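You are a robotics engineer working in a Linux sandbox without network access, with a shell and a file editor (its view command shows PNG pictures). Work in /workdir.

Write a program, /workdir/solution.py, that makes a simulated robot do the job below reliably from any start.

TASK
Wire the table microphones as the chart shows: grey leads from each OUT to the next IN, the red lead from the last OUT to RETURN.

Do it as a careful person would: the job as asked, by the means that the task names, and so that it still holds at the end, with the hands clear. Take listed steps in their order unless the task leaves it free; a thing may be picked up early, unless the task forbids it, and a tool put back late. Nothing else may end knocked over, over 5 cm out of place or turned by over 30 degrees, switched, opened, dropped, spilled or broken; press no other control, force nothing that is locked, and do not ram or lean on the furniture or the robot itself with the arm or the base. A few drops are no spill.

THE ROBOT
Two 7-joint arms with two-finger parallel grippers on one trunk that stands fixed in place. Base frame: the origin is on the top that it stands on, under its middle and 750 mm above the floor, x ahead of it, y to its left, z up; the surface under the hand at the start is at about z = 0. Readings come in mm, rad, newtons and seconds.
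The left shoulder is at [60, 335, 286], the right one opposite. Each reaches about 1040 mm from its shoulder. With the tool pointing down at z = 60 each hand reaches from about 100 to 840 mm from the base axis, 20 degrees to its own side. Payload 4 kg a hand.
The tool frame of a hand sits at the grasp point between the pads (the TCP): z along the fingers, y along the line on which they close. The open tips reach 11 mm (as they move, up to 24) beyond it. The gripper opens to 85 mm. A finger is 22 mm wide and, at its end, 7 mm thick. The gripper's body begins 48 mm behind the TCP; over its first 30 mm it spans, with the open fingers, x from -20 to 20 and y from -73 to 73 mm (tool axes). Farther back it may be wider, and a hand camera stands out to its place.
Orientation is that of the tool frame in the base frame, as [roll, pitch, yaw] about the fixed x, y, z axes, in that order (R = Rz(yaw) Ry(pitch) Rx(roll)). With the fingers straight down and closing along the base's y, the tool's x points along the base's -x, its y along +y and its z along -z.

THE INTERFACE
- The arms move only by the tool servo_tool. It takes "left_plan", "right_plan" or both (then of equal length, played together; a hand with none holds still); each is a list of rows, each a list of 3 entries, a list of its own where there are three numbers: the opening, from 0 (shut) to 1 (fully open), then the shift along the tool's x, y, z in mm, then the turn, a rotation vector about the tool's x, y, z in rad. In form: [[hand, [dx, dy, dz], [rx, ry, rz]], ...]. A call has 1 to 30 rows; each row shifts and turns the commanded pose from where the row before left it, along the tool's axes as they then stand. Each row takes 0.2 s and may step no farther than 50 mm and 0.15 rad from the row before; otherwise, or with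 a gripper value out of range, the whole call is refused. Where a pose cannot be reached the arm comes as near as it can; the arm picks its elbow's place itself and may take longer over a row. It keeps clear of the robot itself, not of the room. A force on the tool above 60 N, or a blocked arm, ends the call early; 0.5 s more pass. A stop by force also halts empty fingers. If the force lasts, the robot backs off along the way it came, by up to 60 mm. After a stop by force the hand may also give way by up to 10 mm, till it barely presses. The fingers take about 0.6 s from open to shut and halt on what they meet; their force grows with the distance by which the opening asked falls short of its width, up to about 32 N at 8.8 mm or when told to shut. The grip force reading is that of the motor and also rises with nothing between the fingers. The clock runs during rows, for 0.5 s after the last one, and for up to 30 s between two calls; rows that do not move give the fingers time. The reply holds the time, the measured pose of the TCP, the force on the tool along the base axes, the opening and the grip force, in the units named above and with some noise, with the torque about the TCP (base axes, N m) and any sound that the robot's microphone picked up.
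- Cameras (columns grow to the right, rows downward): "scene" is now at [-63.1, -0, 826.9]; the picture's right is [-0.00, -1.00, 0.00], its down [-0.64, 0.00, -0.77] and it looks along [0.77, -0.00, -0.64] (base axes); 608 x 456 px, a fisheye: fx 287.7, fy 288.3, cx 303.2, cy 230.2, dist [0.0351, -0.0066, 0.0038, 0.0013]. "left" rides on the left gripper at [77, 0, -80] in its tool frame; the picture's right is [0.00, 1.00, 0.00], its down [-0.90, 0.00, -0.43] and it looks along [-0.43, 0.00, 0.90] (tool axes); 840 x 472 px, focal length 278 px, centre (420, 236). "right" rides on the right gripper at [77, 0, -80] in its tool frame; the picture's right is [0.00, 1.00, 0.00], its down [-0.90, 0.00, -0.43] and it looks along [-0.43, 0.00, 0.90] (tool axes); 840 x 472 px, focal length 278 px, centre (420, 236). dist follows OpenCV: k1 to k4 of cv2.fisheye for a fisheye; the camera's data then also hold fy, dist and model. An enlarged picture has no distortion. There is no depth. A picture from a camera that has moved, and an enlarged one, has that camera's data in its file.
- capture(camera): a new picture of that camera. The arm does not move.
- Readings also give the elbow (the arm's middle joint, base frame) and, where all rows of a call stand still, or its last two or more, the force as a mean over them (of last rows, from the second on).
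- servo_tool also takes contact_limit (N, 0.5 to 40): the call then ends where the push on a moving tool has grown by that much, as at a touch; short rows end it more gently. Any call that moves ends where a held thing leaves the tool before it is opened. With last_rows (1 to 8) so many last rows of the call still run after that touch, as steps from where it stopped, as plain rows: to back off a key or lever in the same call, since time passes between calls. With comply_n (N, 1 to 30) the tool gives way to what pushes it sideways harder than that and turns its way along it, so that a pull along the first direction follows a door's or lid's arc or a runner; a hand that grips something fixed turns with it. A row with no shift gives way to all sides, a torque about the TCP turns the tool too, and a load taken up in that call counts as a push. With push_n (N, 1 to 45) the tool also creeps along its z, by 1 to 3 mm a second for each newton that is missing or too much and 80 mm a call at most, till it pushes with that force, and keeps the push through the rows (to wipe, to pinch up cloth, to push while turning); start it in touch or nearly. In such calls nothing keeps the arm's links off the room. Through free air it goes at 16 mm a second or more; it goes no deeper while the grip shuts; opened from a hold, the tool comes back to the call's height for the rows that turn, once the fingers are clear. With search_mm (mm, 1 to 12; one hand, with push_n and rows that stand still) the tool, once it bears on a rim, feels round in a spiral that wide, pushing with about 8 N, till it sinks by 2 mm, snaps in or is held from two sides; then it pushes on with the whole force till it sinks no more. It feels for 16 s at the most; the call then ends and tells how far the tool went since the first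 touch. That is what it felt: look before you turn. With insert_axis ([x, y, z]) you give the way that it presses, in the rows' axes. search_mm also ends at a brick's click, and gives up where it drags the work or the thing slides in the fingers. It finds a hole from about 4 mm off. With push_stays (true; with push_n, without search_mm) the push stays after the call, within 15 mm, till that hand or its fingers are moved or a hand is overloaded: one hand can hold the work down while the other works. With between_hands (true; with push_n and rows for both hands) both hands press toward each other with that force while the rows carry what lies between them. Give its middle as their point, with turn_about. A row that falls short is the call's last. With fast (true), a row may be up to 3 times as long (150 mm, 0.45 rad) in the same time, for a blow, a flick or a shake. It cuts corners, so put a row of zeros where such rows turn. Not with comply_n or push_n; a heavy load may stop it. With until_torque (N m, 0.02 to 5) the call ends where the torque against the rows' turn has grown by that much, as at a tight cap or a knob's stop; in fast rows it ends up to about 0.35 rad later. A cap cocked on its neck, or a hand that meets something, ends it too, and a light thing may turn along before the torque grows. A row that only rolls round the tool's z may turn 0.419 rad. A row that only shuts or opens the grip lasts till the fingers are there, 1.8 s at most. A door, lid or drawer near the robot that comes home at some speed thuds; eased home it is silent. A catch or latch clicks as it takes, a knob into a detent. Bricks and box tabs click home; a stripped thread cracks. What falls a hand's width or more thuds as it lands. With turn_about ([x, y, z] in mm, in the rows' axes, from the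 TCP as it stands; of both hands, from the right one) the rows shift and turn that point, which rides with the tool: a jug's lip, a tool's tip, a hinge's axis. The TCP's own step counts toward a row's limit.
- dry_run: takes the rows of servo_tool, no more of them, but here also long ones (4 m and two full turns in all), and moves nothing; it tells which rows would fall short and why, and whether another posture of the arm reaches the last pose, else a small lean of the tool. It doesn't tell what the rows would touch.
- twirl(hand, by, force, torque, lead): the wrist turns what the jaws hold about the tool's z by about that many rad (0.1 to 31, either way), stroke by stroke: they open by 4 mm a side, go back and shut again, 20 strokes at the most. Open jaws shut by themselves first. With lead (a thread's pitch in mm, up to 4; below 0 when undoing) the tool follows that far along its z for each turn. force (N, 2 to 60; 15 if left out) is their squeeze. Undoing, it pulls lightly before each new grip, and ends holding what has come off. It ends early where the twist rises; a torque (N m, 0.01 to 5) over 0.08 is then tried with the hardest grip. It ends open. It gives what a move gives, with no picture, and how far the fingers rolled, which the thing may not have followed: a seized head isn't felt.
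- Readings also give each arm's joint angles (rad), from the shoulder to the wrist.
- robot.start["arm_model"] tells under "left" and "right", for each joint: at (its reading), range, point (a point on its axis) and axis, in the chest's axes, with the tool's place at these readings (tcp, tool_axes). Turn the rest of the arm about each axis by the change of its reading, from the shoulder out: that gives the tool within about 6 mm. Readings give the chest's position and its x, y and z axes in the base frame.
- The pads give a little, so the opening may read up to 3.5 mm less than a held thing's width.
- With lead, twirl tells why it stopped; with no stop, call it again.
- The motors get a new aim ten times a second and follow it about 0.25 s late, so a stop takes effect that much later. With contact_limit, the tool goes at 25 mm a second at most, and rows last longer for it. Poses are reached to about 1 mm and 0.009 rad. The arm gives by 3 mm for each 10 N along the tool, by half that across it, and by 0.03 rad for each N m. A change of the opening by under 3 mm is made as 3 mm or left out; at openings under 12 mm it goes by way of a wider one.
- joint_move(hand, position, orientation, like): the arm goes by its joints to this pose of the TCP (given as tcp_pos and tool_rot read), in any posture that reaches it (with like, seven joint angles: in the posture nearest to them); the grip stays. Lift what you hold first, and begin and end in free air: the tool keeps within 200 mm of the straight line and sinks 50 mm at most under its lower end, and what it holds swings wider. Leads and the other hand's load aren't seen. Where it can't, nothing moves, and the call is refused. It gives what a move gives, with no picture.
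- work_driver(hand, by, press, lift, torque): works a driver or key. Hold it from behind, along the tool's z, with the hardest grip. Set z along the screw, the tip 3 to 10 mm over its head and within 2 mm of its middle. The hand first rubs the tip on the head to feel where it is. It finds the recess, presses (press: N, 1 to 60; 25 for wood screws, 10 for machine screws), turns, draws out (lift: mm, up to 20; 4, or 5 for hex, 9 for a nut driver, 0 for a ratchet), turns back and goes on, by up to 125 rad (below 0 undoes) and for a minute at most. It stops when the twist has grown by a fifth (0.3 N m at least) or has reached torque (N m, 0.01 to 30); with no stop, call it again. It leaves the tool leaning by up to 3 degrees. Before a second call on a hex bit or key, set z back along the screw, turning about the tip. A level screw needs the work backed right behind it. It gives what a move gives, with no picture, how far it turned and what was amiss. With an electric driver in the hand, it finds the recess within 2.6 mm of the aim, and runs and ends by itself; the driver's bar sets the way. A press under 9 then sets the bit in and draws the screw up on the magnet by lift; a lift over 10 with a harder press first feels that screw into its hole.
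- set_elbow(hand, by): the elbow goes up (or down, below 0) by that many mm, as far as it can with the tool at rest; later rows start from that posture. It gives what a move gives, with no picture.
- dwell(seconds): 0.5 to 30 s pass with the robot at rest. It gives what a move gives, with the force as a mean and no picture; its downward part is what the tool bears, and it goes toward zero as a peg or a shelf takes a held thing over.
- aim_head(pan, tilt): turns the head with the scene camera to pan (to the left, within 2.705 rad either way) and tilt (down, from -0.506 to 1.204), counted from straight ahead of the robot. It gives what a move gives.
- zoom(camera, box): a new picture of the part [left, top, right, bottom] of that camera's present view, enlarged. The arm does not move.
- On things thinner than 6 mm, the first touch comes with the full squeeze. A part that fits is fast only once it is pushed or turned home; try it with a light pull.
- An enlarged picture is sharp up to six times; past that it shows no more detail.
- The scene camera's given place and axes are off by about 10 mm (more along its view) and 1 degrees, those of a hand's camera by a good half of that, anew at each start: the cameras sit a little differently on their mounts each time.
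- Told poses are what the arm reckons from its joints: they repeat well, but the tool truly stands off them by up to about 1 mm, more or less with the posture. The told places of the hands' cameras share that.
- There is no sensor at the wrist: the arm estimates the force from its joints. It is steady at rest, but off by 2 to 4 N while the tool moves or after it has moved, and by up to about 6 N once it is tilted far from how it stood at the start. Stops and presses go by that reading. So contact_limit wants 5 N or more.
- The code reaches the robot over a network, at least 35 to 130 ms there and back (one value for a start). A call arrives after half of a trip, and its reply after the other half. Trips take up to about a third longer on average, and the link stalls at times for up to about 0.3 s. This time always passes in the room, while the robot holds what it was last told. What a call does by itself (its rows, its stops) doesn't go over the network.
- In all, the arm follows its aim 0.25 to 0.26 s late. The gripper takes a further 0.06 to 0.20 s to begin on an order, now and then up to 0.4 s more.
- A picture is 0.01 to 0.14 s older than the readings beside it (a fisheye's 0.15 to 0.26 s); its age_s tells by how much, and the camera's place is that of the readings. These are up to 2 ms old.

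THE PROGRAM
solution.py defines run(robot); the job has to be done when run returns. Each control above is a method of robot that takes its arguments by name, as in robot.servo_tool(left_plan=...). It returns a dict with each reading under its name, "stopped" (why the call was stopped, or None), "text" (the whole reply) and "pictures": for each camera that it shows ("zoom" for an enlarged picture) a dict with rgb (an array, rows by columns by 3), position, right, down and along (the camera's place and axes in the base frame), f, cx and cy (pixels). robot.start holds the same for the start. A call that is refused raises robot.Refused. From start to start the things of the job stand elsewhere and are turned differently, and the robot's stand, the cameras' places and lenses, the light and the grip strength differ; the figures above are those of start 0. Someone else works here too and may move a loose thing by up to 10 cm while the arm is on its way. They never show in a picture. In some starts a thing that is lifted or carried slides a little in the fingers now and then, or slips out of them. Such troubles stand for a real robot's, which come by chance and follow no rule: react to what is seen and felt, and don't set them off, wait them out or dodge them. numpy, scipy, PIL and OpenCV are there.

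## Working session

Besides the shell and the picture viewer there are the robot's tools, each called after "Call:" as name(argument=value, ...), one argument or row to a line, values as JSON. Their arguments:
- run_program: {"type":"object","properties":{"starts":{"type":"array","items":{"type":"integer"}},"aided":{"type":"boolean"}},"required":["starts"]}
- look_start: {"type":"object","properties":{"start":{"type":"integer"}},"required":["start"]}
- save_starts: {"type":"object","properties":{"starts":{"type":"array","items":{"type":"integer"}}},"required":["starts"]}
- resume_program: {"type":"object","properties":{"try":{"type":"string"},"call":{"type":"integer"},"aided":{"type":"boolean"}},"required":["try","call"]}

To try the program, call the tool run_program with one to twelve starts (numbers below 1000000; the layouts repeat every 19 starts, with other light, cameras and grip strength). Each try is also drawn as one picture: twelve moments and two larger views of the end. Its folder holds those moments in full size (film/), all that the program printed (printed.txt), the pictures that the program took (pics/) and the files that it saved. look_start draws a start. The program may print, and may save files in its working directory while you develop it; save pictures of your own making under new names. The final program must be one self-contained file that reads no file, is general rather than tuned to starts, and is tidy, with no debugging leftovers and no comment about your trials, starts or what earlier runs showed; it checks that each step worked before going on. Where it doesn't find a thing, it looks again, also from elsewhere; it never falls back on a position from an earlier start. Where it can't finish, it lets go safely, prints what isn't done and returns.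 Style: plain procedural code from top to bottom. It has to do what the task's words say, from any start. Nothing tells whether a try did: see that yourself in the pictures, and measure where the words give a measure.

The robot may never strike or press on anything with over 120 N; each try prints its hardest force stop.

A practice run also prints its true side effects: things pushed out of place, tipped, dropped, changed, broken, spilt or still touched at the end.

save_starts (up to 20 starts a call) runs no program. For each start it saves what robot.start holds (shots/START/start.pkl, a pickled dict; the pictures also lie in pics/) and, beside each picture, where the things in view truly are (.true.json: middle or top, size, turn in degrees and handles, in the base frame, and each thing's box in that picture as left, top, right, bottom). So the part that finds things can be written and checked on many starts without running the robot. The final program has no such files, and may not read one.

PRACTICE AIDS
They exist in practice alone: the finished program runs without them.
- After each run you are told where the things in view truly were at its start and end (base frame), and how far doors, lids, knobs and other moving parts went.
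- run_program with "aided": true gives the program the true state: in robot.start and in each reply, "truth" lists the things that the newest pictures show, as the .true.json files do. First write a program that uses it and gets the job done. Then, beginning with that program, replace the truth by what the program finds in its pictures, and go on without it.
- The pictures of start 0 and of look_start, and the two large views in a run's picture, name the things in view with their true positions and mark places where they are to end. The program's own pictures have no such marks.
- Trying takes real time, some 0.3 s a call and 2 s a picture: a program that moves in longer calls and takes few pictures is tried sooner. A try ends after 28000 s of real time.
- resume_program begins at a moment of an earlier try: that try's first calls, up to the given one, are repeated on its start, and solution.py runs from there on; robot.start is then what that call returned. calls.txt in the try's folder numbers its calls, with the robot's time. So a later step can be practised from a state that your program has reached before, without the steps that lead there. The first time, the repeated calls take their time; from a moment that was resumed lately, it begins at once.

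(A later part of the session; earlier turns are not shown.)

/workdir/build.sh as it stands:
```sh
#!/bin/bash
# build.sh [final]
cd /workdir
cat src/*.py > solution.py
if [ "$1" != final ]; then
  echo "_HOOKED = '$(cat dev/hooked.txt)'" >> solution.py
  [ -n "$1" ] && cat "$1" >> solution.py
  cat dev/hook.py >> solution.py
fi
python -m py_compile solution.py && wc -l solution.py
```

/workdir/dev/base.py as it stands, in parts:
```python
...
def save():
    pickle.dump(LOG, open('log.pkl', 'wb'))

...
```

```bash
cd /workdir && cat src/20_row.py src/25_leads.py
```

```text
# ---------------------------------------------------------------- finding the boxes

def grid(pose, xs, ys, height):
    """Points of a level plane, with rows along the pose's heading and columns to its left."""
    return to_world(pose, corners(xs, ys, [height])).reshape(len(xs), len(ys), 3)


def log_colours(view):
    return np.log(blur(view['rgb'], 0.8) + 8.0)


def against_table(colours, table):
    """Brightness, blueness and greenness of log colours, each counted from the table's."""
    red, green, blue = np.moveaxis(colours - table, -1, 0)
    return (red + green + blue) / 3, blue - red, green - (red + blue) / 2


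def label_likeness(name, light, blue, green):
    if name == 'MIC 1':
        return ramp(-blue, -0.05, 0.2) * ramp(green, 0.03, 0.1)
    if name == 'MIC 2':
        return ramp(green, 0.05, 0.18) * ramp(blue, 0.05, 0.2)
    if name == 'MIC 3':
        return ramp(blue, 0.42, 0.65) * ramp(green, -0.25, -0.17)
    return ramp(light, -0.25, 0.05) * ramp(blue, 0.1, 0.2) * ramp(-blue, -0.55, -0.4)


def peaks(score, radius, least):
    """Indices of the local maxima of a map, the highest first."""
    tops = np.argwhere((score >= cv2.dilate(score, np.ones((2 * radius + 1,) * 2))) & (score > least))
    return [tuple(top) for top in tops[np.argsort(-score[tuple(tops.T)])]]


def find_row(view):
    """Rough poses of the boxes from the nearest row of three coloured labels; the chart's lie farther off."""
    points = grid((0, 0, 0), np.arange(-100, 950, 3), np.arange(-750, 750, 3), BOX_TOP)
    colours = sample(log_colours(view), project(view, points), np.nan)
    near = np.hypot(points[..., 0] - 400, points[..., 1]) < 300
    measures = np.nan_to_num(against_table(colours, np.nanmedian(colours[near], 0)))
    labels = [[points[top][:2] for top in peaks(blur(label_likeness(name, *measures), 11), 25, 0.12)[:6]]
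              for name in BOXES[1:]]
    rows = []
    for first, second, third in itertools.product(*labels):
        gaps = np.linalg.norm([second - first, third - second], axis=1)
        if 110 < gaps.min() and gaps.max() < 290 and gaps.sum() > 280 and (second - first) @ (third - second) > 0:
            rows.append([first + 0.54 * (first - third), first, second, third])
    if not rows:
        return None
    row = min(rows, key=lambda places: np.linalg.norm(places[1:], axis=1).sum())
    heading = bearing(row[3] - row[1]) + np.pi / 2
    return {name: np.r_[place - direction(heading)[:2] * LABEL_DEPTH / 2, heading] for name, place in zip(BOXES, row)}


def match(layers, pattern, angles, cell):
    """For each cell of the maps, the pattern's best score over the angles, and that angle.

    The pattern lists patches: layer, weight, from and to along the heading, from and to on both sides.
    """
    reach = np.ceil(max(np.hypot(max(-patch[2], patch[3]), patch[5]) for patch in pattern) / cell)
    offsets = np.arange(-reach, reach + 1) * cell
    best, best_angle = np.full((2, *layers[0].shape), -np.inf, np.float32)
    for angle in angles:
        along, aside, _ = np.moveaxis(grid((0, 0, -angle), offsets, offsets, 0), -1, 0)
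        kernels = np.zeros((len(layers), *along.shape), np.float32)
        for layer, weight, back, front, inner, outer in pattern:
            inside = np.min([along - back, front - along, np.abs(aside) - inner, outer - np.abs(aside)], 0)
            patch = ramp(inside, -cell / 2, cell / 2)
            kernels[layer] += weight * patch / patch.sum()
        score = sum(cv2.filter2D(np.float32(layer), -1, kernel) for layer, kernel in zip(layers, kernels))
        best_angle[score > best] = angle
        best = np.maximum(best, score)
    return best, best_angle


def table_colour(view, pose):
    """The log colour of the table, from the part before the pose that the view shows."""
    pixels = project(view, grid(pose, np.arange(-250, -10, 4), np.arange(-200, 200, 4), 0))
    return np.nanmedian(sample(log_colours(view), pixels, np.nan).reshape(-1, 3), 0)


def find_box(view, name, guess):
    """A box's pose from its label, with the dark front before it and the dark top behind, or None."""
    points = grid(guess, np.arange(-200, 240, 2), np.arange(-250, 250, 2), BOX_TOP)
    colours = sample(log_colours(view), project(view, points), np.nan)
    measures = against_table(colours, table_colour(view, guess))
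    label, dark = np.nan_to_num([label_likeness(name, *measures), ramp(-measures[0], 0.2, 0.7)])
    side = BOX_WIDTH[name] / 2
    pattern = [(0, 0.4, 0, 8, -1, side), (0, 0.4, LABEL_DEPTH - 8, LABEL_DEPTH, -1, side),
               (0, 0.3, 0, LABEL_DEPTH, side - 10, side), (0, -0.3, 0, LABEL_DEPTH, side + 1, side + 10),
               (0, -0.3, -10, -2, -1, side), (0, -0.3, LABEL_DEPTH + 1, LABEL_DEPTH + 9, -1, side),
               (1, 0.2, -12, -3, -1, side), (1, 0.1, LABEL_DEPTH + 2, LABEL_DEPTH + 12, -1, side)]
    score, angle = match([label, dark], pattern, np.arange(-0.6, 0.61, 0.04), 2.0)
    score -= np.linalg.norm(points[..., :2] - guess[:2], axis=-1) / 1000
    top = np.unravel_index(np.argmax(score), score.shape)
    return np.r_[points[top][:2], guess[2] + angle[top]] if score[top] > 0.6 else None


def socket_edges(side):
    """The outlines of a socket's light frame and of its dark hole, in the box's axes."""
    middle, edges = np.array([0.0, side, SOCKET_HEIGHT]), []
    for (wide, high), outward in ((SOCKET_FRAME, -1), (SOCKET_HOLE, 1)):
        for sign in (1, -1):
            edges += [edge(middle + [0, 1.5 - wide, sign * high], middle + [0, wide - 1.5, sign * high],
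                           [0, 0, sign * outward], 10),
                      edge(middle + [0, sign * wide, 1.5 - high], middle + [0, sign * wide, high - 1.5],
                           [0, sign * outward, 0], 10)]
    return np.concatenate(edges)


def fit_box(view, name, guess):
    """A box's exact pose from its two sockets, or None. Their height is left a little play, for the arm's errors."""
    def locate(values, points):
        return project(view, to_world(values, points) + UP * sum(values[3:]))

    light = np.log(blur(view['rgb'].mean(2), 0.8) + 20.0)
    edges = np.concatenate([socket_edges(SOCKET_SIDE[name]), socket_edges(-SOCKET_SIDE[name])])
    scale = view['f'] / np.linalg.norm(view['at'] - to_world(guess, [0, 0, SOCKET_HEIGHT]))
    poses = guess + corners(np.arange(-9, 9.1, 1.5), np.arange(-9, 9.1, 1.5), np.arange(-0.08, 0.09, 0.04))
    contrast = edge_contrast(light, np.stack([locate(pose, edges[::2]) for pose in poses]), 1.5 * scale)
    best = poses[np.argmax(np.clip(contrast, -0.3, 0.6).sum(1))]
    values, good = fit_edges(light, edges, locate, np.r_[best, 0.0], [5, 5, 0.08, 1.0],
                             (max(2.0, 1.5 * scale), 2.0), 0.12)
    shares = [part.mean() for part in np.split(good, 2)]
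    return values[:3] if max(shares) > 0.6 and min(shares) > 0.08 else None


# ---------------------------------------------------------------- finding the leads

def lead_likeness(light, blue, green):
    """How much each pixel looks like a grey lead and like the red one."""
    return ramp(blue, 0.07, 0.22) * ramp(light, -0.95, -0.6), ramp(-green, 0.15, 0.4) * ramp(-blue, 0.2, 0.6)


def disc(diameter):
    return cv2.getStructuringElement(cv2.MORPH_ELLIPSE, (diameter, diameter))


def map_table(view, boxes, corner, depth, width):
    """What lies on a part of the table, seen from above at 1 mm a cell. The part begins at the corner's pose."""
    colours = log_colours(view)
    for name, pose in boxes.items():
        side = BOX_WIDTH[name] / 2 + 2
        outline = project(view, to_world(pose, corners([-2, BOX_DEPTH[name]], [-side, side], [0, BOX_TOP])))
        cv2.fillConvexPoly(colours, cv2.convexHull(np.int32(np.clip(outline, -9999, 9999))), (np.nan,) * 3)
    points = grid(corner, np.arange(depth), np.arange(width), LYING_HEIGHT)
    colours = np.where(points[..., :1] > 0, sample(colours, project(view, points), np.nan), np.nan)
    seen = np.isfinite(colours[..., 0])
    measures = np.nan_to_num(against_table(colours, np.median(colours[seen], 0) if seen.any() else 0.0))
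    grey, red = np.float32(lead_likeness(*measures))
    taken = ~seen | (np.abs(measures[1]) > 0.14) | (measures[0] < -1.0) | (measures[0] > 0.6)
    seam = (cv2.dilate(grey, disc(5)) > 0.5) & (cv2.dilate(red, disc(5)) > 0.5)
    bulky, wide = [cv2.morphologyEx(np.uint8(taken | seam), cv2.MORPH_OPEN, disc(size)) for size in (11, 33)]
    tint = blur(np.abs(measures[1]), 1.0)
    crest = ramp(tint / np.maximum(cv2.dilate(tint, disc(5)), 0.01), 0.6, 0.92)
    return {'corner': corner, 'points': points, 'grey': grey * (1 - wide), 'red': red, 'crest': np.float32(crest),
            'light': np.float32(measures[0]), 'taken': np.float32(taken & seen), 'bulky': np.float32(bulky)}


def on_map(table, layer, points, outside=0.0):
    return sample(table[layer], to_own(table['corner'], points)[..., 1::-1], outside)


def crossing(table, colour, width):
    """Where a lead of the other colour may hide one of this colour."""
    return cv2.dilate(table['red' if colour == 'grey' else 'grey'], disc(width))


def find_plugs(table, colour, angles):
    """Poses of the plugs that lie on the map, the clearest first: a body, its shoulders, a boot and a cable."""
    pattern = [(0, 0.5, -12, 12, -1, 6), (0, 0.5, -14, -4, 3, 7), (0, 0.2, -28, -15, -1, 2.5),
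               (0, -0.4, -27, -19, 6, 11), (0, -0.2, 31, 39, -1, 5), (1, -0.4, -12, 22, 13, 18)]
    layer = np.minimum(table[colour] + (0.75 if colour == 'grey' else 0.4) * crossing(table, colour, 5), 1.0)
    score, angle = match([layer, table['taken']], pattern, angles, 1.0)
    score *= (blur(table[colour], 5.0) > 0.22) & (blur(table['bulky'], 4.0) > 0.7)
    body, plugs = corners(np.arange(-12, 9), np.arange(-5, 6), [0]), []
    for top in peaks(score, 14, 0.75):
        plug = np.r_[table['points'][top][:2], table['corner'][2] + angle[top]]
        if on_map(table, colour, to_world(plug, body)).mean() > OWN_COLOUR[colour]:
            plugs += [each for each in (plug, plug + [0, 0, np.pi]) if has_cable(table, colour, each)][:1]
    return plugs


def has_cable(table, colour, plug):
    steps = follow_cable(table, colour, boot_of(plug), 48)
    run = cable_run(steps, len(steps)) * [1, 1, 0]
    return (steps[-1][1][0] < 18 and on_map(table, colour, run).mean() > 0.35
            and on_map(table, 'bulky', run, 1.0).mean() < 0.7)


def boot_of(plug):
    """Where the cable leaves a plug, and its heading there."""
    return np.r_[to_world(plug, [BOOT_END, 0, 0])[:2], plug[2] + np.pi]


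def follow_cable(table, colour, boot, length):
    """The likeliest runs of the cable that leaves a boot (x, y, heading).

    Gives for each step the runs' ends, their costs and the ends of the step before that they come from.
    """
    table = {**table, 'cable': np.maximum(table[colour] * table['crest'], 0.65 * crossing(table, colour, 3))}
    ends = boot + corners([-2, 0, 2], [-2, 0, 2], np.arange(-0.6, 0.61, 0.2))
    costs, steps = np.zeros(len(ends)), []
    bends = np.array([-0.3, -0.15, -0.05, 0.0, 0.05, 0.15, 0.3])
    for _ in range(int(length / CABLE_STEP)):
        parents = np.repeat(np.arange(len(ends)), len(bends))
        bend = np.tile(bends, len(ends))
        heading = ends[parents, 2] + bend
        ends = np.c_[ends[parents, :2] + CABLE_STEP * np.c_[np.cos(heading), np.sin(heading)], heading]
        costs = costs[parents] + CABLE_STEP * (1 - on_map(table, 'cable', ends * [1, 1, 0])) + 5 * bend ** 2
        ranked = np.argsort(costs)
        cells = np.round(ends[ranked] / [1.5, 1.5, 0.15]) @ [1e7, 1e3, 1]
        kept = ranked[np.sort(np.unique(cells, return_index=True)[1])[:2500]]
        ends, costs = ends[kept], costs[kept]
        steps.append((ends, costs, parents[kept]))
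    return steps


def cable_run(steps, count, index=0):
    """The poses along one of the runs of so many steps."""
    run = []
    for ends, _, parents in reversed(steps[:count]):
        run.insert(0, ends[index])
        index = parents[index]
    return np.array(run)


def cable_of(table, colour, plug, length):
    steps = follow_cable(table, colour, boot_of(plug), length)
    return cable_run(steps, len(steps))


def link_cost(steps, plug):
    """How unlikely it is that a followed grey cable ends at this plug, after its known length."""
    boot = boot_of(plug)[:2]
    return min((costs + np.maximum(np.linalg.norm(ends[:, :2] - boot, axis=1) - 4, 0)
                + 10 * np.maximum(np.abs(wrap(ends[:, 2] - plug[2])) - 0.5, 0)).min()
               + 0.5 * max(abs((number + 1) * CABLE_STEP - GREY_CABLE) - 10, 0)
               for number, (ends, costs, _) in enumerate(steps))


def crossed_pair(table, plugs):
    """The crossing of two grey cables that is nearest to their plugs, or None. The lower cable is shaded there.

    Gives the two plugs and their cables' middles, the upper one's first, and whether a shifted plug can undo it.
    """
    runs, found = [cable_of(table, 'grey', plug, 170) * [1, 1, 0] for plug in plugs], []
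    for pair in itertools.combinations(range(len(plugs)), 2):
        gaps = np.linalg.norm(runs[pair[0]][4:-4, None] - runs[pair[1]][4:-4], axis=-1)
        for meeting in peaks(-np.float32(gaps), 5, -2.2):
            parts = [runs[each][step:step + 9] for each, step in zip(pair, meeting)]
            slant = abs(np.sin(bearing(parts[0][-1] - parts[0][0]) - bearing(parts[1][-1] - parts[1][0])))
            lights = [on_map(table, 'light', part[1:-1]).mean() for part in parts]
            if slant > 0.8 or slant > 0.4 and np.ptp(lights) > 0.055:
                found.append((max(meeting), slant, pair if lights[0] > lights[1] else pair[::-1]))
    if not found:
        return None
    step, slant, pair = min(found)
    upper, lower = [plugs[each] for each in pair]
    middles = [runs[each][int(GREY_CABLE / CABLE_STEP / 2)] for each in pair]
    return (upper, lower), middles, step < 37 and slant > 0.8 and np.cos(upper[2] - lower[2]) > 0


def is_covered(table, colour, plug):
    """Whether the red cable lies on a grey plug, or a grey one, which may hang in the air, near a red plug."""
    if colour == 'grey':
        return on_map(table, 'red', to_world(plug, corners(np.arange(-11, 22), np.arange(-4, 5), [0]))).mean() > 0.08
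    return on_map(table, 'grey', to_world(plug, corners(np.arange(-16, 8), np.arange(-20, 21), [0]))).mean() > 0.03


def beside(table, layer, pose, inner, outer):
    """The share of a layer under the fingers' place on either side of a pose, whichever is larger."""
    return max(on_map(table, layer, to_world(pose, corners(np.arange(-18, 8), side * np.arange(inner, outer), [0])),
                      1.0).mean() for side in (1, -1))


def is_seated(view, colour, seat):
    """Whether the picture shows a plug at its seat in a socket; None where the seat is out of view."""
    points = to_world(seat, np.r_[corners(np.arange(-10, 9), [-4, 0, 4], [SOCKET_HEIGHT + 5]),
                                  corners(np.arange(-23, -14), [-1, 0, 1], [SOCKET_HEIGHT + 2])])
    colours = sample(log_colours(view), project(view, points), np.nan)
    if np.isnan(colours).any():
        return None
    grey, red = lead_likeness(*against_table(colours, table_colour(view, seat)))
    return (grey if colour == 'grey' else red).mean() > 0.6
```

```bash
cd /workdir && ./build.sh final && grep -nE "open\(|pickle|truth|_HOOKED|start [0-9]|debug|TODO" solution.py | head; awk 'length>120' solution.py | head -3; md5sum solution.py
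```

```text
1446 solution.py
0b649737023cb6116accba68207b5433  solution.py
```

Call:
run_program(
  starts=[304,305,306,307,308,310,312,314,315,317,318,320],
)

```text
start 304: the program ran to its end; ended at 400 s after 262 calls; force stops 0; side effects: none; picture: runs/052_start304/film.png
truly, at the start (base frame, mm): short grey lead middle [541.0, 98.0, 3.0]; grey plug middle [591.0, 24.0, 7.0], turned -176.0 degrees; grey plug middle [501.0, 18.0, 7.0], turned -176.0 degrees; short grey lead middle [387.0, 139.0, 3.0]; grey plug middle [466.0, 96.0, 7.0], turned -149.0 degrees; grey plug middle [389.0, 49.0, 7.0], turned -149.0 degrees; short grey lead middle [200.0, 137.0, 3.0]; grey plug middle [243.0, 61.0, 7.0], turned -178.0 degrees; grey plug middle [153.0, 58.0, 7.0], turned -178.0 degrees; long red lead middle [459.0, 207.0, 2.0]; red plug middle [754.0, 43.0, 7.0], turned 172.0 degrees; red plug middle [130.0, 131.0, 7.0], turned 172.0 degrees; wiring chart middle [376.0, -333.0, 133.0], turned 179.0 degrees; yellow table microphone middle [467.0, -134.0, 126.0], turned 172.0 degrees; green table microphone middle [296.0, -133.0, 126.0], turned 179.0 degrees; control unit middle [671.0, -149.0, 39.0], turned -170.0 degrees
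truly, at the end (base frame, mm): short grey lead middle [570.0, 13.0, 21.0]; grey plug middle [619.0, -81.0, 30.0], turned -170.0 degrees; grey plug middle [512.0, -45.0, 30.0], turned 173.0 degrees; short grey lead middle [391.0, 37.0, 21.0]; grey plug middle [447.0, -37.0, 30.0], turned 173.0 degrees; grey plug middle [329.0, -40.0, 30.0], turned 180.0 degrees; short grey lead middle [233.0, 38.0, 20.0]; grey plug middle [263.0, -40.0, 30.0], turned 179.0 degrees; grey plug middle [182.0, -37.0, 30.0], turned 173.0 degrees; long red lead middle [428.0, 110.0, 7.0]; red plug middle [698.0, -67.0, 30.0], turned -170.0 degrees; red plug middle [117.0, -29.0, 30.0], turned 173.0 degrees; wiring chart middle [376.0, -333.0, 133.0], turned 179.0 degrees; yellow table microphone middle [467.0, -134.0, 126.0], turned 173.0 degrees; green table microphone middle [296.0, -134.0, 126.0], turned -180.0 degrees
All eight plugs are in.

start 305: the program ran to its end; ended at 420 s after 264 calls; force stops 0; side effects: none; picture: runs/052_start305/film.png
truly, at the start (base frame, mm): short grey lead middle [585.0, 112.0, 3.0]; grey plug middle [607.0, 26.0, 7.0], turned 164.0 degrees; grey plug middle [520.0, 50.0, 7.0], turned 164.0 degrees; short grey lead middle [409.0, 91.0, 3.0]; grey plug middle [451.0, 12.0, 7.0], turned 178.0 degrees; grey plug middle [361.0, 15.0, 7.0], turned 178.0 degrees; short grey lead middle [173.0, 113.0, 3.0]; grey plug middle [242.0, 56.0, 7.0], turned -159.0 degrees; grey plug middle [158.0, 25.0, 7.0], turned -159.0 degrees; long red lead middle [442.0, 249.0, 2.0]; red plug middle [766.0, 155.0, 7.0], turned -175.0 degrees; red plug middle [138.0, 102.0, 7.0], turned -175.0 degrees; wiring chart middle [397.0, -339.0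, 133.0], turned -180.0 degrees; yellow table microphone middle [480.0, -149.0, 126.0], turned -179.0 degrees; green table microphone middle [307.0, -144.0, 126.0], turned -179.0 degrees; control unit middle [678.0, -145.0, 39.0], turned -165.0 degrees
truly, at the end (base frame, mm): short grey lead middle [562.0, 8.0, 20.0]; grey plug middle [620.0, -81.0, 30.0], turned -165.0 degrees; grey plug middle [512.0, -55.0, 30.0], turned -179.0 degrees; short grey lead middle [391.0, 24.0, 20.0]; grey plug middle [446.0, -56.0, 30.0], turned -179.0 degrees; grey plug middle [337.0, -48.0, 30.0], turned -178.0 degrees; short grey lead middle [228.0, 23.0, 19.0]; grey plug middle [271.0, -50.0, 30.0], turned -178.0 degrees; grey plug middle [181.0, -57.0, 30.0], turned 174.0 degrees; long red lead middle [413.0, 110.0, 7.0]; red plug middle [697.0, -60.0, 30.0], turned -164.0 degrees; red plug middle [116.0, -50.0, 30.0], turned 174.0 degrees; wiring chart middle [397.0, -339.0, 133.0], turned -180.0 degrees; yellow table microphone middle [480.0, -149.0, 126.0], turned -179.0 degrees; green table microphone middle [307.0, -144.0, 126.0], turned -178.0 degrees
All eight plugs are in.

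start 306: the program ran to its end; ended at 598 s after 368 calls; force stops 0; side effects: none; picture: runs/052_start306/film.png
truly, at the start (base frame, mm): short grey lead middle [227.0, 162.0, 3.0]; grey plug middle [278.0, 235.0, 7.0], turned -65.0 degrees; grey plug middle [316.0, 153.0, 7.0], turned -65.0 degrees; short grey lead middle [233.0, 18.0, 3.0]; grey plug middle [314.0, 56.0, 7.0], turned -95.0 degrees; grey plug middle [306.0, -34.0, 7.0], turned -95.0 degrees; short grey lead middle [172.0, -191.0, 3.0]; grey plug middle [254.0, -156.0, 7.0], turned -97.0 degrees; grey plug middle [244.0, -245.0, 7.0], turned -97.0 degrees; long red lead middle [328.0, -108.0, 4.0]; red plug middle [360.0, 210.0, 7.0], turned -85.0 degrees; red plug middle [418.0, -417.0, 7.0], turned -85.0 degrees; green table microphone middle [488.0, -147.0, 126.0], turned -90.0 degrees; blue table microphone middle [488.0, -322.0, 126.0], turned -89.0 degrees; yellow table microphone middle [477.0, 24.0, 126.0], turned -95.0 degrees; control unit middle [488.0, 225.0, 39.0], turned -80.0 degrees
truly, at the end (base frame, mm): short grey lead middle [327.0, 124.0, 19.0]; grey plug middle [420.0, 173.0, 30.0], turned -80.0 degrees; grey plug middle [386.0, 65.0, 30.0], turned -95.0 degrees; short grey lead middle [312.0, -58.0, 21.0]; grey plug middle [380.0, 0.0, 30.0], turned -95.0 degrees; grey plug middle [394.0, -116.0, 30.0], turned -89.0 degrees; short grey lead middle [318.0, -237.0, 19.0]; grey plug middle [395.0, -181.0, 30.0], turned -88.0 degrees; grey plug middle [394.0, -291.0, 30.0], turned -89.0 degrees; long red lead middle [326.0, -78.0, 11.0]; red plug middle [406.0, 252.0, 30.0], turned -80.0 degrees; red plug middle [395.0, -357.0, 30.0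], turned -89.0 degrees; blue table microphone middle [489.0, -322.0, 126.0], turned -89.0 degrees; control unit middle [488.0, 225.0, 39.0], turned -80.0 degrees; grooved post middle [430.0, 515.0, 114.0], turned 90.0 degrees; green table microphone middle [489.0, -146.0, 126.0], turned -89.0 degrees
MIC 3 IN - the holding hand did not meet the top of the box
MIC 1 OUT - another lead lies over the plug
All eight plugs are in.

start 307: the program ran to its end; ended at 468 s after 297 calls; force stops 0; side effects: none; picture: runs/052_start307/film.png
truly, at the start (base frame, mm): short grey lead middle [646.0, 109.0, 3.0]; grey plug middle [638.0, 20.0, 7.0], turned 145.0 degrees; grey plug middle [565.0, 73.0, 7.0], turned 145.0 degrees; short grey lead middle [405.0, 99.0, 3.0]; grey plug middle [416.0, 10.0, 7.0], turned 157.0 degrees; grey plug middle [333.0, 46.0, 7.0], turned 157.0 degrees; short grey lead middle [198.0, 156.0, 3.0]; grey plug middle [275.0, 111.0, 7.0], turned -151.0 degrees; grey plug middle [197.0, 67.0, 7.0], turned -151.0 degrees; long red lead middle [417.0, 196.0, 2.0]; red plug middle [703.0, 16.0, 7.0], turned 169.0 degrees; red plug middle [85.0, 138.0, 7.0], turned 169.0 degrees; yellow table microphone middle [489.0, -139.0, 126.0], turned -175.0 degrees; green table microphone middle [303.0, -138.0, 126.0], turned 177.0 degrees; wiring chart middle [410.0, -331.0, 133.0], turned -179.0 degrees; control unit middle [664.0, -130.0, 39.0], turned -180.0 degrees
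truly, at the end (base frame, mm): short grey lead middle [568.0, 28.0, 19.0]; grey plug middle [624.0, -53.0, 30.0], turned -179.0 degrees; grey plug middle [514.0, -42.0, 30.0], turned -175.0 degrees; short grey lead middle [391.0, 29.0, 19.0]; grey plug middle [448.0, -48.0, 30.0], turned -175.0 degrees; grey plug middle [339.0, -48.0, 30.0], turned -179.0 degrees; short grey lead middle [230.0, 31.0, 20.0]; grey plug middle [273.0, -48.0, 30.0], turned 180.0 degrees; grey plug middle [176.0, -43.0, 30.0], turned 174.0 degrees; long red lead middle [416.0, 114.0, 7.0]; red plug middle [704.0, -53.0, 30.0], turned -180.0 degrees; red plug middle [111.0, -36.0, 30.0], turned 174.0 degrees; wiring chart middle [410.0, -331.0, 133.0], turned -179.0 degrees; yellow table microphone middle [490.0, -139.0, 126.0], turned -175.0 degrees; green table microphone middle [307.0, -142.0, 126.0], turned -179.0 degrees
MIC 3 OUT - the fingers met something on the way down
All eight plugs are in.

start 308: the program ran to its end; ended at 530 s after 381 calls; force stops 0; side effects: none; picture: runs/052_start308/film.png
truly, at the start (base frame, mm): short grey lead middle [573.0, 80.0, 3.0]; grey plug middle [632.0, 13.0, 7.0], turned -169.0 degrees; grey plug middle [544.0, -4.0, 7.0], turned -169.0 degrees; short grey lead middle [460.0, 127.0, 3.0]; grey plug middle [466.0, 38.0, 7.0], turned 153.0 degrees; grey plug middle [385.0, 78.0, 7.0], turned 153.0 degrees; short grey lead middle [243.0, 161.0, 4.0]; grey plug middle [311.0, 102.0, 7.0], turned -160.0 degrees; grey plug middle [226.0, 73.0, 7.0], turned -161.0 degrees; long red lead middle [419.0, 162.0, 3.0]; red plug middle [737.0, 47.0, 7.0], turned -179.0 degrees; red plug middle [107.0, 34.0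, 7.0], turned -179.0 degrees; yellow table microphone middle [469.0, -147.0, 126.0], turned 178.0 degrees; wiring chart middle [400.0, -335.0, 133.0], turned 180.0 degrees; green table microphone middle [289.0, -144.0, 126.0], turned 174.0 degrees; control unit middle [656.0, -122.0, 39.0], turned -178.0 degrees
truly, at the end (base frame, mm): short grey lead middle [559.0, 26.0, 20.0]; grey plug middle [613.0, -47.0, 30.0], turned -178.0 degrees; grey plug middle [507.0, -54.0, 30.0], turned 177.0 degrees; short grey lead middle [387.0, 23.0, 18.0]; grey plug middle [440.0, -52.0, 30.0], turned 178.0 degrees; grey plug middle [327.0, -54.0, 30.0], turned 177.0 degrees; short grey lead middle [227.0, 23.0, 17.0]; grey plug middle [262.0, -50.0, 30.0], turned 176.0 degrees; grey plug middle [178.0, -55.0, 30.0], turned 169.0 degrees; long red lead middle [386.0, 43.0, 12.0]; red plug middle [693.0, -44.0, 30.0], turned -178.0 degrees; red plug middle [113.0, -42.0, 30.0], turned 169.0 degrees; wiring chart middle [400.0, -335.0, 133.0], turned 180.0 degrees; yellow table microphone middle [470.0, -147.0, 126.0], turned 178.0 degrees; green table microphone middle [290.0, -146.0, 126.0], turned 177.0 degrees
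MIC 2 IN - the plug slipped out of the fingers
MIC 2 IN - the plug slipped out of the fingers
MIC 1 OUT - another lead lies over the plug
All eight plugs are in.

start 310: the program ran to its end; ended at 404 s after 266 calls; force stops 0; side effects: none; picture: runs/052_start310/film.png
truly, at the start (base frame, mm): short grey lead middle [583.0, 114.0, 3.0]; grey plug middle [618.0, 32.0, 7.0], turned 173.0 degrees; grey plug middle [529.0, 43.0, 7.0], turned 173.0 degrees; short grey lead middle [452.0, 141.0, 4.0]; grey plug middle [454.0, 49.0, 7.0], turned 153.0 degrees; grey plug middle [378.0, 97.0, 7.0], turned 153.0 degrees; short grey lead middle [258.0, 80.0, 3.0]; grey plug middle [300.0, 1.0, 7.0], turned 178.0 degrees; grey plug middle [210.0, 5.0, 7.0], turned 178.0 degrees; long red lead middle [383.0, 159.0, 3.0]; red plug middle [687.0, 17.0, 7.0], turned 176.0 degrees; red plug middle [58.0, 58.0, 7.0], turned 176.0 degrees; green table microphone middle [320.0, -131.0, 126.0], turned -177.0 degrees; yellow table microphone middle [475.0, -151.0, 126.0], turned 176.0 degrees; wiring chart middle [400.0, -335.0, 133.0], turned 180.0 degrees; blue table microphone middle [148.0, -136.0, 126.0], turned 179.0 degrees
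truly, at the end (base frame, mm): short grey lead middle [556.0, 20.0, 19.0]; grey plug middle [600.0, -56.0, 30.0], turned -175.0 degrees; grey plug middle [514.0, -59.0, 30.0], turned 177.0 degrees; short grey lead middle [403.0, 30.0, 15.0]; grey plug middle [448.0, -55.0, 30.0], turned 176.0 degrees; grey plug middle [349.0, -36.0, 30.0], turned -178.0 degrees; short grey lead middle [229.0, 36.0, 19.0]; grey plug middle [283.0, -39.0, 30.0], turned -177.0 degrees; grey plug middle [180.0, -43.0, 30.0], turned -180.0 degrees; long red lead middle [369.0, 74.0, 8.0]; red plug middle [680.0, -49.0, 30.0], turned -175.0 degrees; red plug middle [114.0, -43.0, 30.0], turned -180.0 degrees; wiring chart middle [400.0, -335.0, 133.0], turned 180.0 degrees; yellow table microphone middle [475.0, -151.0, 126.0], turned 176.0 degrees; green table microphone middle [320.0, -131.0, 126.0], turned -177.0 degrees
All eight plugs are in.

start 312: the program ran to its end; ended at 417 s after 265 calls; force stops 0; side effects: none; picture: runs/052_start312/film.png
truly, at the start (base frame, mm): short grey lead middle [598.0, 90.0, 3.0]; grey plug middle [663.0, 28.0, 7.0], turned -164.0 degrees; grey plug middle [576.0, 4.0, 7.0], turned -164.0 degrees; short grey lead middle [374.0, 91.0, 3.0]; grey plug middle [448.0, 41.0, 7.0], turned -154.0 degrees; grey plug middle [367.0, 2.0, 7.0], turned -154.0 degrees; short grey lead middle [225.0, 84.0, 3.0]; grey plug middle [286.0, 18.0, 7.0], turned -167.0 degrees; grey plug middle [198.0, -2.0, 7.0], turned -167.0 degrees; long red lead middle [408.0, 187.0, 2.0]; red plug middle [738.0, 116.0, 7.0], turned -171.0 degrees; red plug middle [116.0, 19.0, 7.0], turned -171.0 degrees; yellow table microphone middle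 [475.0, -128.0, 126.0], turned 177.0 degrees; green table microphone middle [303.0, -138.0, 126.0], turned 180.0 degrees; wiring chart middle [400.0, -335.0, 133.0], turned 180.0 degrees; control unit middle [664.0, -138.0, 39.0], turned 174.0 degrees
truly, at the end (base frame, mm): short grey lead middle [580.0, 29.0, 20.0]; grey plug middle [633.0, -57.0, 30.0], turned 174.0 degrees; grey plug middle [513.0, -36.0, 30.0], turned 177.0 degrees; short grey lead middle [390.0, 38.0, 20.0]; grey plug middle [447.0, -33.0, 30.0], turned 178.0 degrees; grey plug middle [335.0, -44.0, 30.0], turned -179.0 degrees; short grey lead middle [228.0, 26.0, 19.0]; grey plug middle [269.0, -45.0, 30.0], turned -180.0 degrees; grey plug middle [185.0, -56.0, 30.0], turned 175.0 degrees; long red lead middle [420.0, 96.0, 7.0]; red plug middle [713.0, -66.0, 30.0], turned 174.0 degrees; red plug middle [120.0, -50.0, 30.0], turned 175.0 degrees; wiring chart middle [400.0, -335.0, 133.0], turned 180.0 degrees; yellow table microphone middle [476.0, -128.0, 126.0], turned 177.0 degrees; green table microphone middle [303.0, -139.0, 126.0], turned -179.0 degrees
All eight plugs are in.

start 314: the program ran to its end; ended at 492 s after 336 calls; force stops 0; side effects: none; picture: runs/052_start314/film.png
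truly, at the start (base frame, mm): short grey lead middle [529.0, 96.0, 5.0]; grey plug middle [593.0, 34.0, 7.0], turned -157.0 degrees; grey plug middle [510.0, -1.0, 7.0], turned -157.0 degrees; short grey lead middle [440.0, 173.0, 3.0]; grey plug middle [474.0, 91.0, 7.0], turned 172.0 degrees; grey plug middle [385.0, 102.0, 7.0], turned 172.0 degrees; short grey lead middle [278.0, 162.0, 4.0]; grey plug middle [295.0, 74.0, 7.0], turned 161.0 degrees; grey plug middle [210.0, 104.0, 7.0], turned 162.0 degrees; long red lead middle [479.0, 99.0, 2.0]; red plug middle [787.0, -39.0, 7.0], turned 177.0 degrees; red plug middle [158.0, -5.0, 7.0], turned 177.0 degrees; wiring chart middle [405.0, -334.0, 133.0], turned -179.0 degrees; yellow table microphone middle [470.0, -141.0, 126.0], turned 172.0 degrees; green table microphone middle [303.0, -138.0, 126.0], turned 180.0 degrees; control unit middle [668.0, -127.0, 39.0], turned 179.0 degrees
truly, at the end (base frame, mm): short grey lead middle [585.0, 30.0, 22.0]; grey plug middle [630.0, -50.0, 30.0], turned 179.0 degrees; grey plug middle [515.0, -52.0, 30.0], turned 173.0 degrees; short grey lead middle [396.0, 33.0, 21.0]; grey plug middle [449.0, -43.0, 30.0], turned 173.0 degrees; grey plug middle [336.0, -43.0, 30.0], turned 180.0 degrees; short grey lead middle [226.0, 25.0, 21.0]; grey plug middle [270.0, -44.0, 30.0], turned -180.0 degrees; grey plug middle [179.0, -61.0, 30.0], turned 172.0 degrees; long red lead middle [448.0, 78.0, 7.0]; red plug middle [710.0, -51.0, 30.0], turned 179.0 degrees; red plug middle [113.0, -52.0, 30.0], turned 172.0 degrees; wiring chart middle [405.0, -334.0, 133.0], turned -179.0 degrees; yellow table microphone middle [471.0, -141.0, 126.0], turned 173.0 degrees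; green table microphone middle [303.0, -138.0, 126.0], turned -180.0 degrees
All eight plugs are in.

start 315: the program ran to its end; ended at 471 s after 282 calls; force stops 0; side effects: none; picture: runs/052_start315/film.png
truly, at the start (base frame, mm): short grey lead middle [217.0, 106.0, 4.0]; grey plug middle [279.0, 166.0, 7.0], turned -82.0 degrees; grey plug middle [309.0, 56.0, 7.0], turned -97.0 degrees; short grey lead middle [247.0, -37.0, 5.0]; grey plug middle [324.0, 10.0, 7.0], turned -89.0 degrees; grey plug middle [325.0, -84.0, 7.0], turned -91.0 degrees; short grey lead middle [237.0, -161.0, 6.0]; grey plug middle [324.0, -132.0, 7.0], turned -99.0 degrees; grey plug middle [303.0, -218.0, 7.0], turned -99.0 degrees; long red lead middle [265.0, 30.0, 2.0]; red plug middle [416.0, 332.0, 7.0], turned -95.0 degrees; red plug middle [363.0, -295.0, 7.0], turned -95.0 degrees; control unit middle [462.0, 221.0, 39.0], turned -90.0 degrees; black knob middle [410.0, 375.0, 13.0], turned 90.0 degrees; grooved post middle [430.0, 515.0, 114.0], turned 90.0 degrees; black knob middle [410.0, 435.0, 13.0], turned 90.0 degrees
truly, at the end (base frame, mm): short grey lead middle [317.0, 120.0, 22.0]; grey plug middle [385.0, 181.0, 30.0], turned -89.0 degrees; grey plug middle [402.0, 64.0, 30.0], turned -91.0 degrees; short grey lead middle [320.0, -38.0, 20.0]; grey plug middle [402.0, -2.0, 30.0], turned -90.0 degrees; grey plug middle [392.0, -82.0, 30.0], turned -94.0 degrees; short grey lead middle [317.0, -202.0, 20.0]; grey plug middle [387.0, -148.0, 30.0], turned -94.0 degrees; grey plug middle [400.0, -261.0, 30.0], turned -93.0 degrees; long red lead middle [270.0, -13.0, 7.0]; red plug middle [385.0, 261.0, 30.0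], turned -90.0 degrees; red plug middle [397.0, -326.0, 30.0], turned -93.0 degrees; blue table microphone middle [492.0, -298.0, 126.0], turned -93.0 degrees; control unit middle [462.0, 221.0, 39.0], turned -90.0 degrees; grooved post middle [430.0, 515.0, 114.0], turned 90.0 degrees; green table microphone middle [483.0, -122.0, 126.0], turned -94.0 degrees
All eight plugs are in.

start 317: the program ran to its end; ended at 423 s after 267 calls; force stops 0; side effects: none; picture: runs/052_start317/film.png
truly, at the start (base frame, mm): short grey lead middle [688.0, 66.0, 3.0]; grey plug middle [723.0, -16.0, 7.0], turned 173.0 degrees; grey plug middle [634.0, -5.0, 7.0], turned 173.0 degrees; short grey lead middle [491.0, 91.0, 3.0]; grey plug middle [550.0, 24.0, 7.0], turned -168.0 degrees; grey plug middle [462.0, 6.0, 7.0], turned -168.0 degrees; short grey lead middle [363.0, 121.0, 3.0]; grey plug middle [371.0, 32.0, 7.0], turned 155.0 degrees; grey plug middle [289.0, 69.0, 7.0], turned 156.0 degrees; long red lead middle [506.0, 185.0, 2.0]; red plug middle [820.0, 62.0, 7.0], turned 180.0 degrees; red plug middle [190.0, 65.0, 7.0], turned 180.0 degrees; yellow table microphone middle [515.0, -138.0, 126.0], turned 176.0 degrees; green table microphone middle [352.0, -141.0, 126.0], turned -176.0 degrees; wiring chart middle [564.0, -335.0, 133.0], turned -179.0 degrees; blue table microphone middle [176.0, -142.0, 126.0], turned 174.0 degrees
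truly, at the end (base frame, mm): short grey lead middle [607.0, 10.0, 20.0]; grey plug middle [655.0, -87.0, 30.0], turned -169.0 degrees; grey plug middle [554.0, -46.0, 30.0], turned 176.0 degrees; short grey lead middle [432.0, 33.0, 21.0]; grey plug middle [488.0, -42.0, 30.0], turned 177.0 degrees; grey plug middle [378.0, -45.0, 30.0], turned -175.0 degrees; short grey lead middle [265.0, 26.0, 21.0]; grey plug middle [312.0, -50.0, 30.0], turned -175.0 degrees; grey plug middle [217.0, -52.0, 30.0], turned 175.0 degrees; long red lead middle [461.0, 97.0, 7.0]; red plug middle [733.0, -71.0, 30.0], turned -169.0 degrees; red plug middle [152.0, -46.0, 30.0], turned 173.0 degrees; wiring chart middle [564.0, -335.0, 133.0], turned -179.0 degrees; green table microphone middle [353.0, -141.0, 126.0], turned -175.0 degrees; yellow table microphone middle [515.0, -138.0, 126.0], turned 176.0 degrees
All eight plugs are in.

start 318: the program ran to its end; ended at 436 s after 275 calls; force stops 0; side effects: none; picture: runs/052_start318/film.png
truly, at the start (base frame, mm): short grey lead middle [552.0, 80.0, 3.0]; grey plug middle [591.0, -1.0, 7.0], turned 175.0 degrees; grey plug middle [501.0, 7.0, 7.0], turned 175.0 degrees; short grey lead middle [399.0, 146.0, 3.0]; grey plug middle [448.0, 71.0, 7.0], turned -177.0 degrees; grey plug middle [358.0, 67.0, 7.0], turned -177.0 degrees; short grey lead middle [207.0, 98.0, 3.0]; grey plug middle [245.0, 20.0, 7.0], turned 179.0 degrees; grey plug middle [155.0, 22.0, 7.0], turned 179.0 degrees; long red lead middle [448.0, 248.0, 2.0]; red plug middle [768.0, 138.0, 7.0], turned -178.0 degrees; red plug middle [138.0, 114.0, 7.0], turned -178.0 degrees; yellow table microphone middle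 [474.0, -139.0, 126.0], turned 179.0 degrees; wiring chart middle [400.0, -335.0, 133.0], turned 180.0 degrees; green table microphone middle [298.0, -130.0, 126.0], turned 177.0 degrees; control unit middle [678.0, -119.0, 39.0], turned -173.0 degrees
truly, at the end (base frame, mm): short grey lead middle [566.0, 30.0, 21.0]; grey plug middle [629.0, -48.0, 30.0], turned -173.0 degrees; grey plug middle [509.0, -45.0, 30.0], turned 179.0 degrees; short grey lead middle [391.0, 35.0, 20.0]; grey plug middle [442.0, -44.0, 30.0], turned 179.0 degrees; grey plug middle [335.0, -38.0, 30.0], turned 178.0 degrees; short grey lead middle [230.0, 34.0, 21.0]; grey plug middle [269.0, -35.0, 30.0], turned 177.0 degrees; grey plug middle [176.0, -51.0, 30.0], turned 173.0 degrees; long red lead middle [417.0, 116.0, 7.0]; red plug middle [708.0, -38.0, 30.0], turned -173.0 degrees; red plug middle [110.0, -43.0, 30.0], turned 173.0 degrees; wiring chart middle [400.0, -335.0, 133.0], turned 180.0 degrees; yellow table microphone middle [474.0, -139.0, 126.0], turned 179.0 degrees
All eight plugs are in.

start 320: the program ran to its end; ended at 487 s after 337 calls; force stops 0; side effects: none; picture: runs/052_start320/film.png
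truly, at the start (base frame, mm): short grey lead middle [571.0, 117.0, 3.0]; grey plug middle [633.0, 52.0, 7.0], turned -166.0 degrees; grey plug middle [545.0, 31.0, 7.0], turned -166.0 degrees; short grey lead middle [380.0, 91.0, 4.0]; grey plug middle [460.0, 62.0, 7.0], turned -141.0 degrees; grey plug middle [399.0, 0.0, 7.0], turned -141.0 degrees; short grey lead middle [306.0, 63.0, 4.0]; grey plug middle [337.0, -16.0, 7.0], turned 169.0 degrees; grey plug middle [248.0, -11.0, 7.0], turned 170.0 degrees; long red lead middle [523.0, 205.0, 2.0]; red plug middle [805.0, 18.0, 7.0], turned 168.0 degrees; red plug middle [190.0, 154.0, 7.0], turned 168.0 degrees; green table microphone middle [303.0, -138.0, 126.0], turned 180.0 degrees; yellow table microphone middle [469.0, -132.0, 126.0], turned 172.0 degrees; wiring chart middle [405.0, -337.0, 133.0], turned -179.0 degrees; blue table microphone middle [116.0, -148.0, 126.0], turned 176.0 degrees
truly, at the end (base frame, mm): short grey lead middle [569.0, 37.0, 20.0]; grey plug middle [621.0, -36.0, 30.0], turned -177.0 degrees; grey plug middle [515.0, -44.0, 30.0], turned 172.0 degrees; short grey lead middle [394.0, 36.0, 19.0]; grey plug middle [450.0, -34.0, 30.0], turned 172.0 degrees; grey plug middle [334.0, -45.0, 30.0], turned -178.0 degrees; short grey lead middle [220.0, 12.0, 19.0]; grey plug middle [268.0, -47.0, 30.0], turned -178.0 degrees; grey plug middle [168.0, -80.0, 30.0], turned 165.0 degrees; long red lead middle [431.0, 89.0, 7.0]; red plug middle [700.0, -31.0, 30.0], turned -177.0 degrees; red plug middle [105.0, -63.0, 29.0], turned 164.0 degrees; wiring chart middle [405.0, -337.0, 133.0], turned -179.0 degrees; yellow table microphone middle [469.0, -132.0, 126.0],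 turned 172.0 degrees; green table microphone middle [304.0, -140.0, 126.0], turned -178.0 degrees
All eight plugs are in.
```

```bash
cd /workdir && ls runs/052_start308 runs/052_start308/pics | tr '\n' ' ' | cut -c1-1500; echo; head -3 runs/052_start308/calls.txt; cat runs/052_start308/printed.txt
```

```text
runs/052_start308: calls.txt film film.png pics printed.txt solution.py  runs/052_start308/pics: 000_left.json 000_left.png 000_right.json 000_right.png 000_scene.json 000_scene.png 005_zoom.json 005_zoom.png 010_zoom.json 010_zoom.png 015_zoom.json 015_zoom.png 019_zoom.json 019_zoom.png 035_zoom.json 035_zoom.png 048_zoom.json 048_zoom.png 054_zoom.json 054_zoom.png 059_zoom.json 059_zoom.png 062_zoom.json 062_zoom.png 084_zoom.json 084_zoom.png 090_zoom.json 090_zoom.png 095_zoom.json 095_zoom.png 098_zoom.json 098_zoom.png 118_zoom.json 118_zoom.png 124_zoom.json 124_zoom.png 129_zoom.json 129_zoom.png 131_zoom.json 131_zoom.png 144_zoom.json 144_zoom.png 150_zoom.json 150_zoom.png 155_zoom.json 155_zoom.png 157_zoom.json 157_zoom.png 168_zoom.json 168_zoom.png 174_zoom.json 174_zoom.png 178_zoom.json 178_zoom.png 181_zoom.json 181_zoom.png 202_zoom.json 202_zoom.png 207_zoom.json 207_zoom.png 212_zoom.json 212_zoom.png 214_zoom.json 214_zoom.png 220_zoom.json 220_zoom.png 233_zoom.json 233_zoom.png 239_zoom.json 239_zoom.png 243_zoom.json 243_zoom.png 245_zoom.json 245_zoom.png 264_zoom.json 264_zoom.png 269_zoom.json 269_zoom.png 274_zoom.json 274_zoom.png 276_zoom.json 276_zoom.png 292_zoom.json 292_zoom.png 298_zoom.json 298_zoom.png 302_zoom.json 302_zoom.png 304_zoom.json 304_zoom.png 321_zoom.json 321_zoom.png 359_zoom.json 359_zoom.png 362_zoom.json 362_zoom.png 367_zoom.json 367_zoom.png 372_zoom.json 372_zoom.png 374_zoom.json 374_zoom.png 392_zoom.json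 392_zoom

1 2.4 s servo_tool
2 4.9 s servo_tool
3 6.2 s aim_head
MIC 2 IN - the plug slipped out of the fingers
MIC 2 IN - the plug slipped out of the fingers
MIC 1 OUT - another lead lies over the plug
All eight plugs are in.
```

View /workdir/runs/052_start308/film.png

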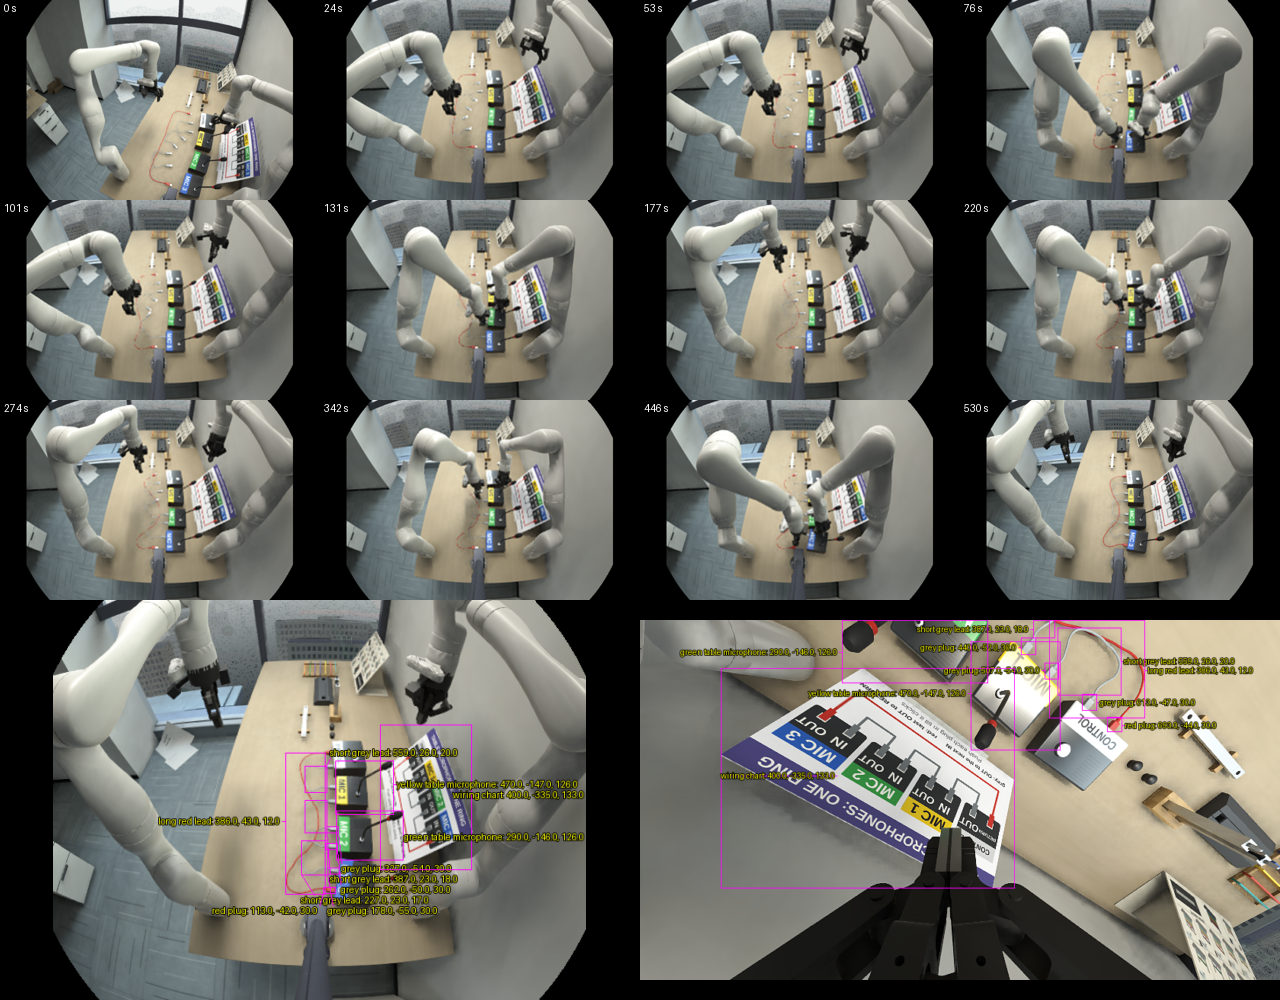

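```bash
cd /workdir && python - <<'E'
from PIL import Image, ImageDraw
names=['118','131','144','157','168','181']
W,H=640,360
im=Image.new('RGB',(W*2,H*3))
for i,n in enumerate(names):
    p=Image.open(f'runs/052_start308/pics/{n}_zoom.png').resize((W,H)); ImageDraw.Draw(p).text((5,5),n,fill=(255,0,0))
    im.paste(p,((i%2)*W,(i//2)*H))
im.save('/tmp/s308.png')
E
sed -n 100,160p runs/052_start308/calls.txt | tr '\n' ';' | cut -c1-1500
```

```text
100 152.1 s servo_tool;101 152.2 s zoom;102 154.9 s servo_tool;103 157.5 s servo_tool;104 159.2 s servo_tool;105 159.3 s zoom;106 161.1 s servo_tool;107 161.1 s zoom;108 162.2 s servo_tool;109 163.8 s servo_tool;110 165.3 s servo_tool;111 168.5 s servo_tool;112 169.9 s servo_tool;113 171.2 s servo_tool;114 172.4 s servo_tool;115 172.4 s dry_run;116 175.0 s servo_tool;117 175.1 s dry_run;118 177.4 s servo_tool;119 177.4 s zoom;120 180.7 s dry_run;121 181.9 s dry_run;122 181.9 s dry_run;123 184.7 s servo_tool;124 184.7 s zoom;125 187.3 s servo_tool;126 189.8 s servo_tool;127 191.6 s servo_tool;128 191.6 s zoom;129 193.2 s servo_tool;130 193.2 s zoom;131 194.4 s servo_tool;132 195.9 s servo_tool;133 197.2 s servo_tool;134 198.7 s servo_tool;135 199.8 s servo_tool;136 199.9 s dry_run;137 202.5 s servo_tool;138 202.5 s dry_run;139 204.9 s servo_tool;140 204.9 s zoom;141 207.3 s dry_run;142 208.4 s dry_run;143 208.5 s dry_run;144 211.0 s servo_tool;145 211.1 s zoom;146 213.7 s servo_tool;147 216.2 s servo_tool;148 217.9 s servo_tool;149 217.9 s zoom;150 219.6 s servo_tool;151 219.6 s zoom;152 220.7 s servo_tool;153 222.3 s servo_tool;154 223.2 s servo_tool;155 224.1 s servo_tool;156 225.5 s servo_tool;157 228.0 s servo_tool;158 229.6 s servo_tool;159 230.5 s servo_tool;160 231.4 s servo_tool;
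```

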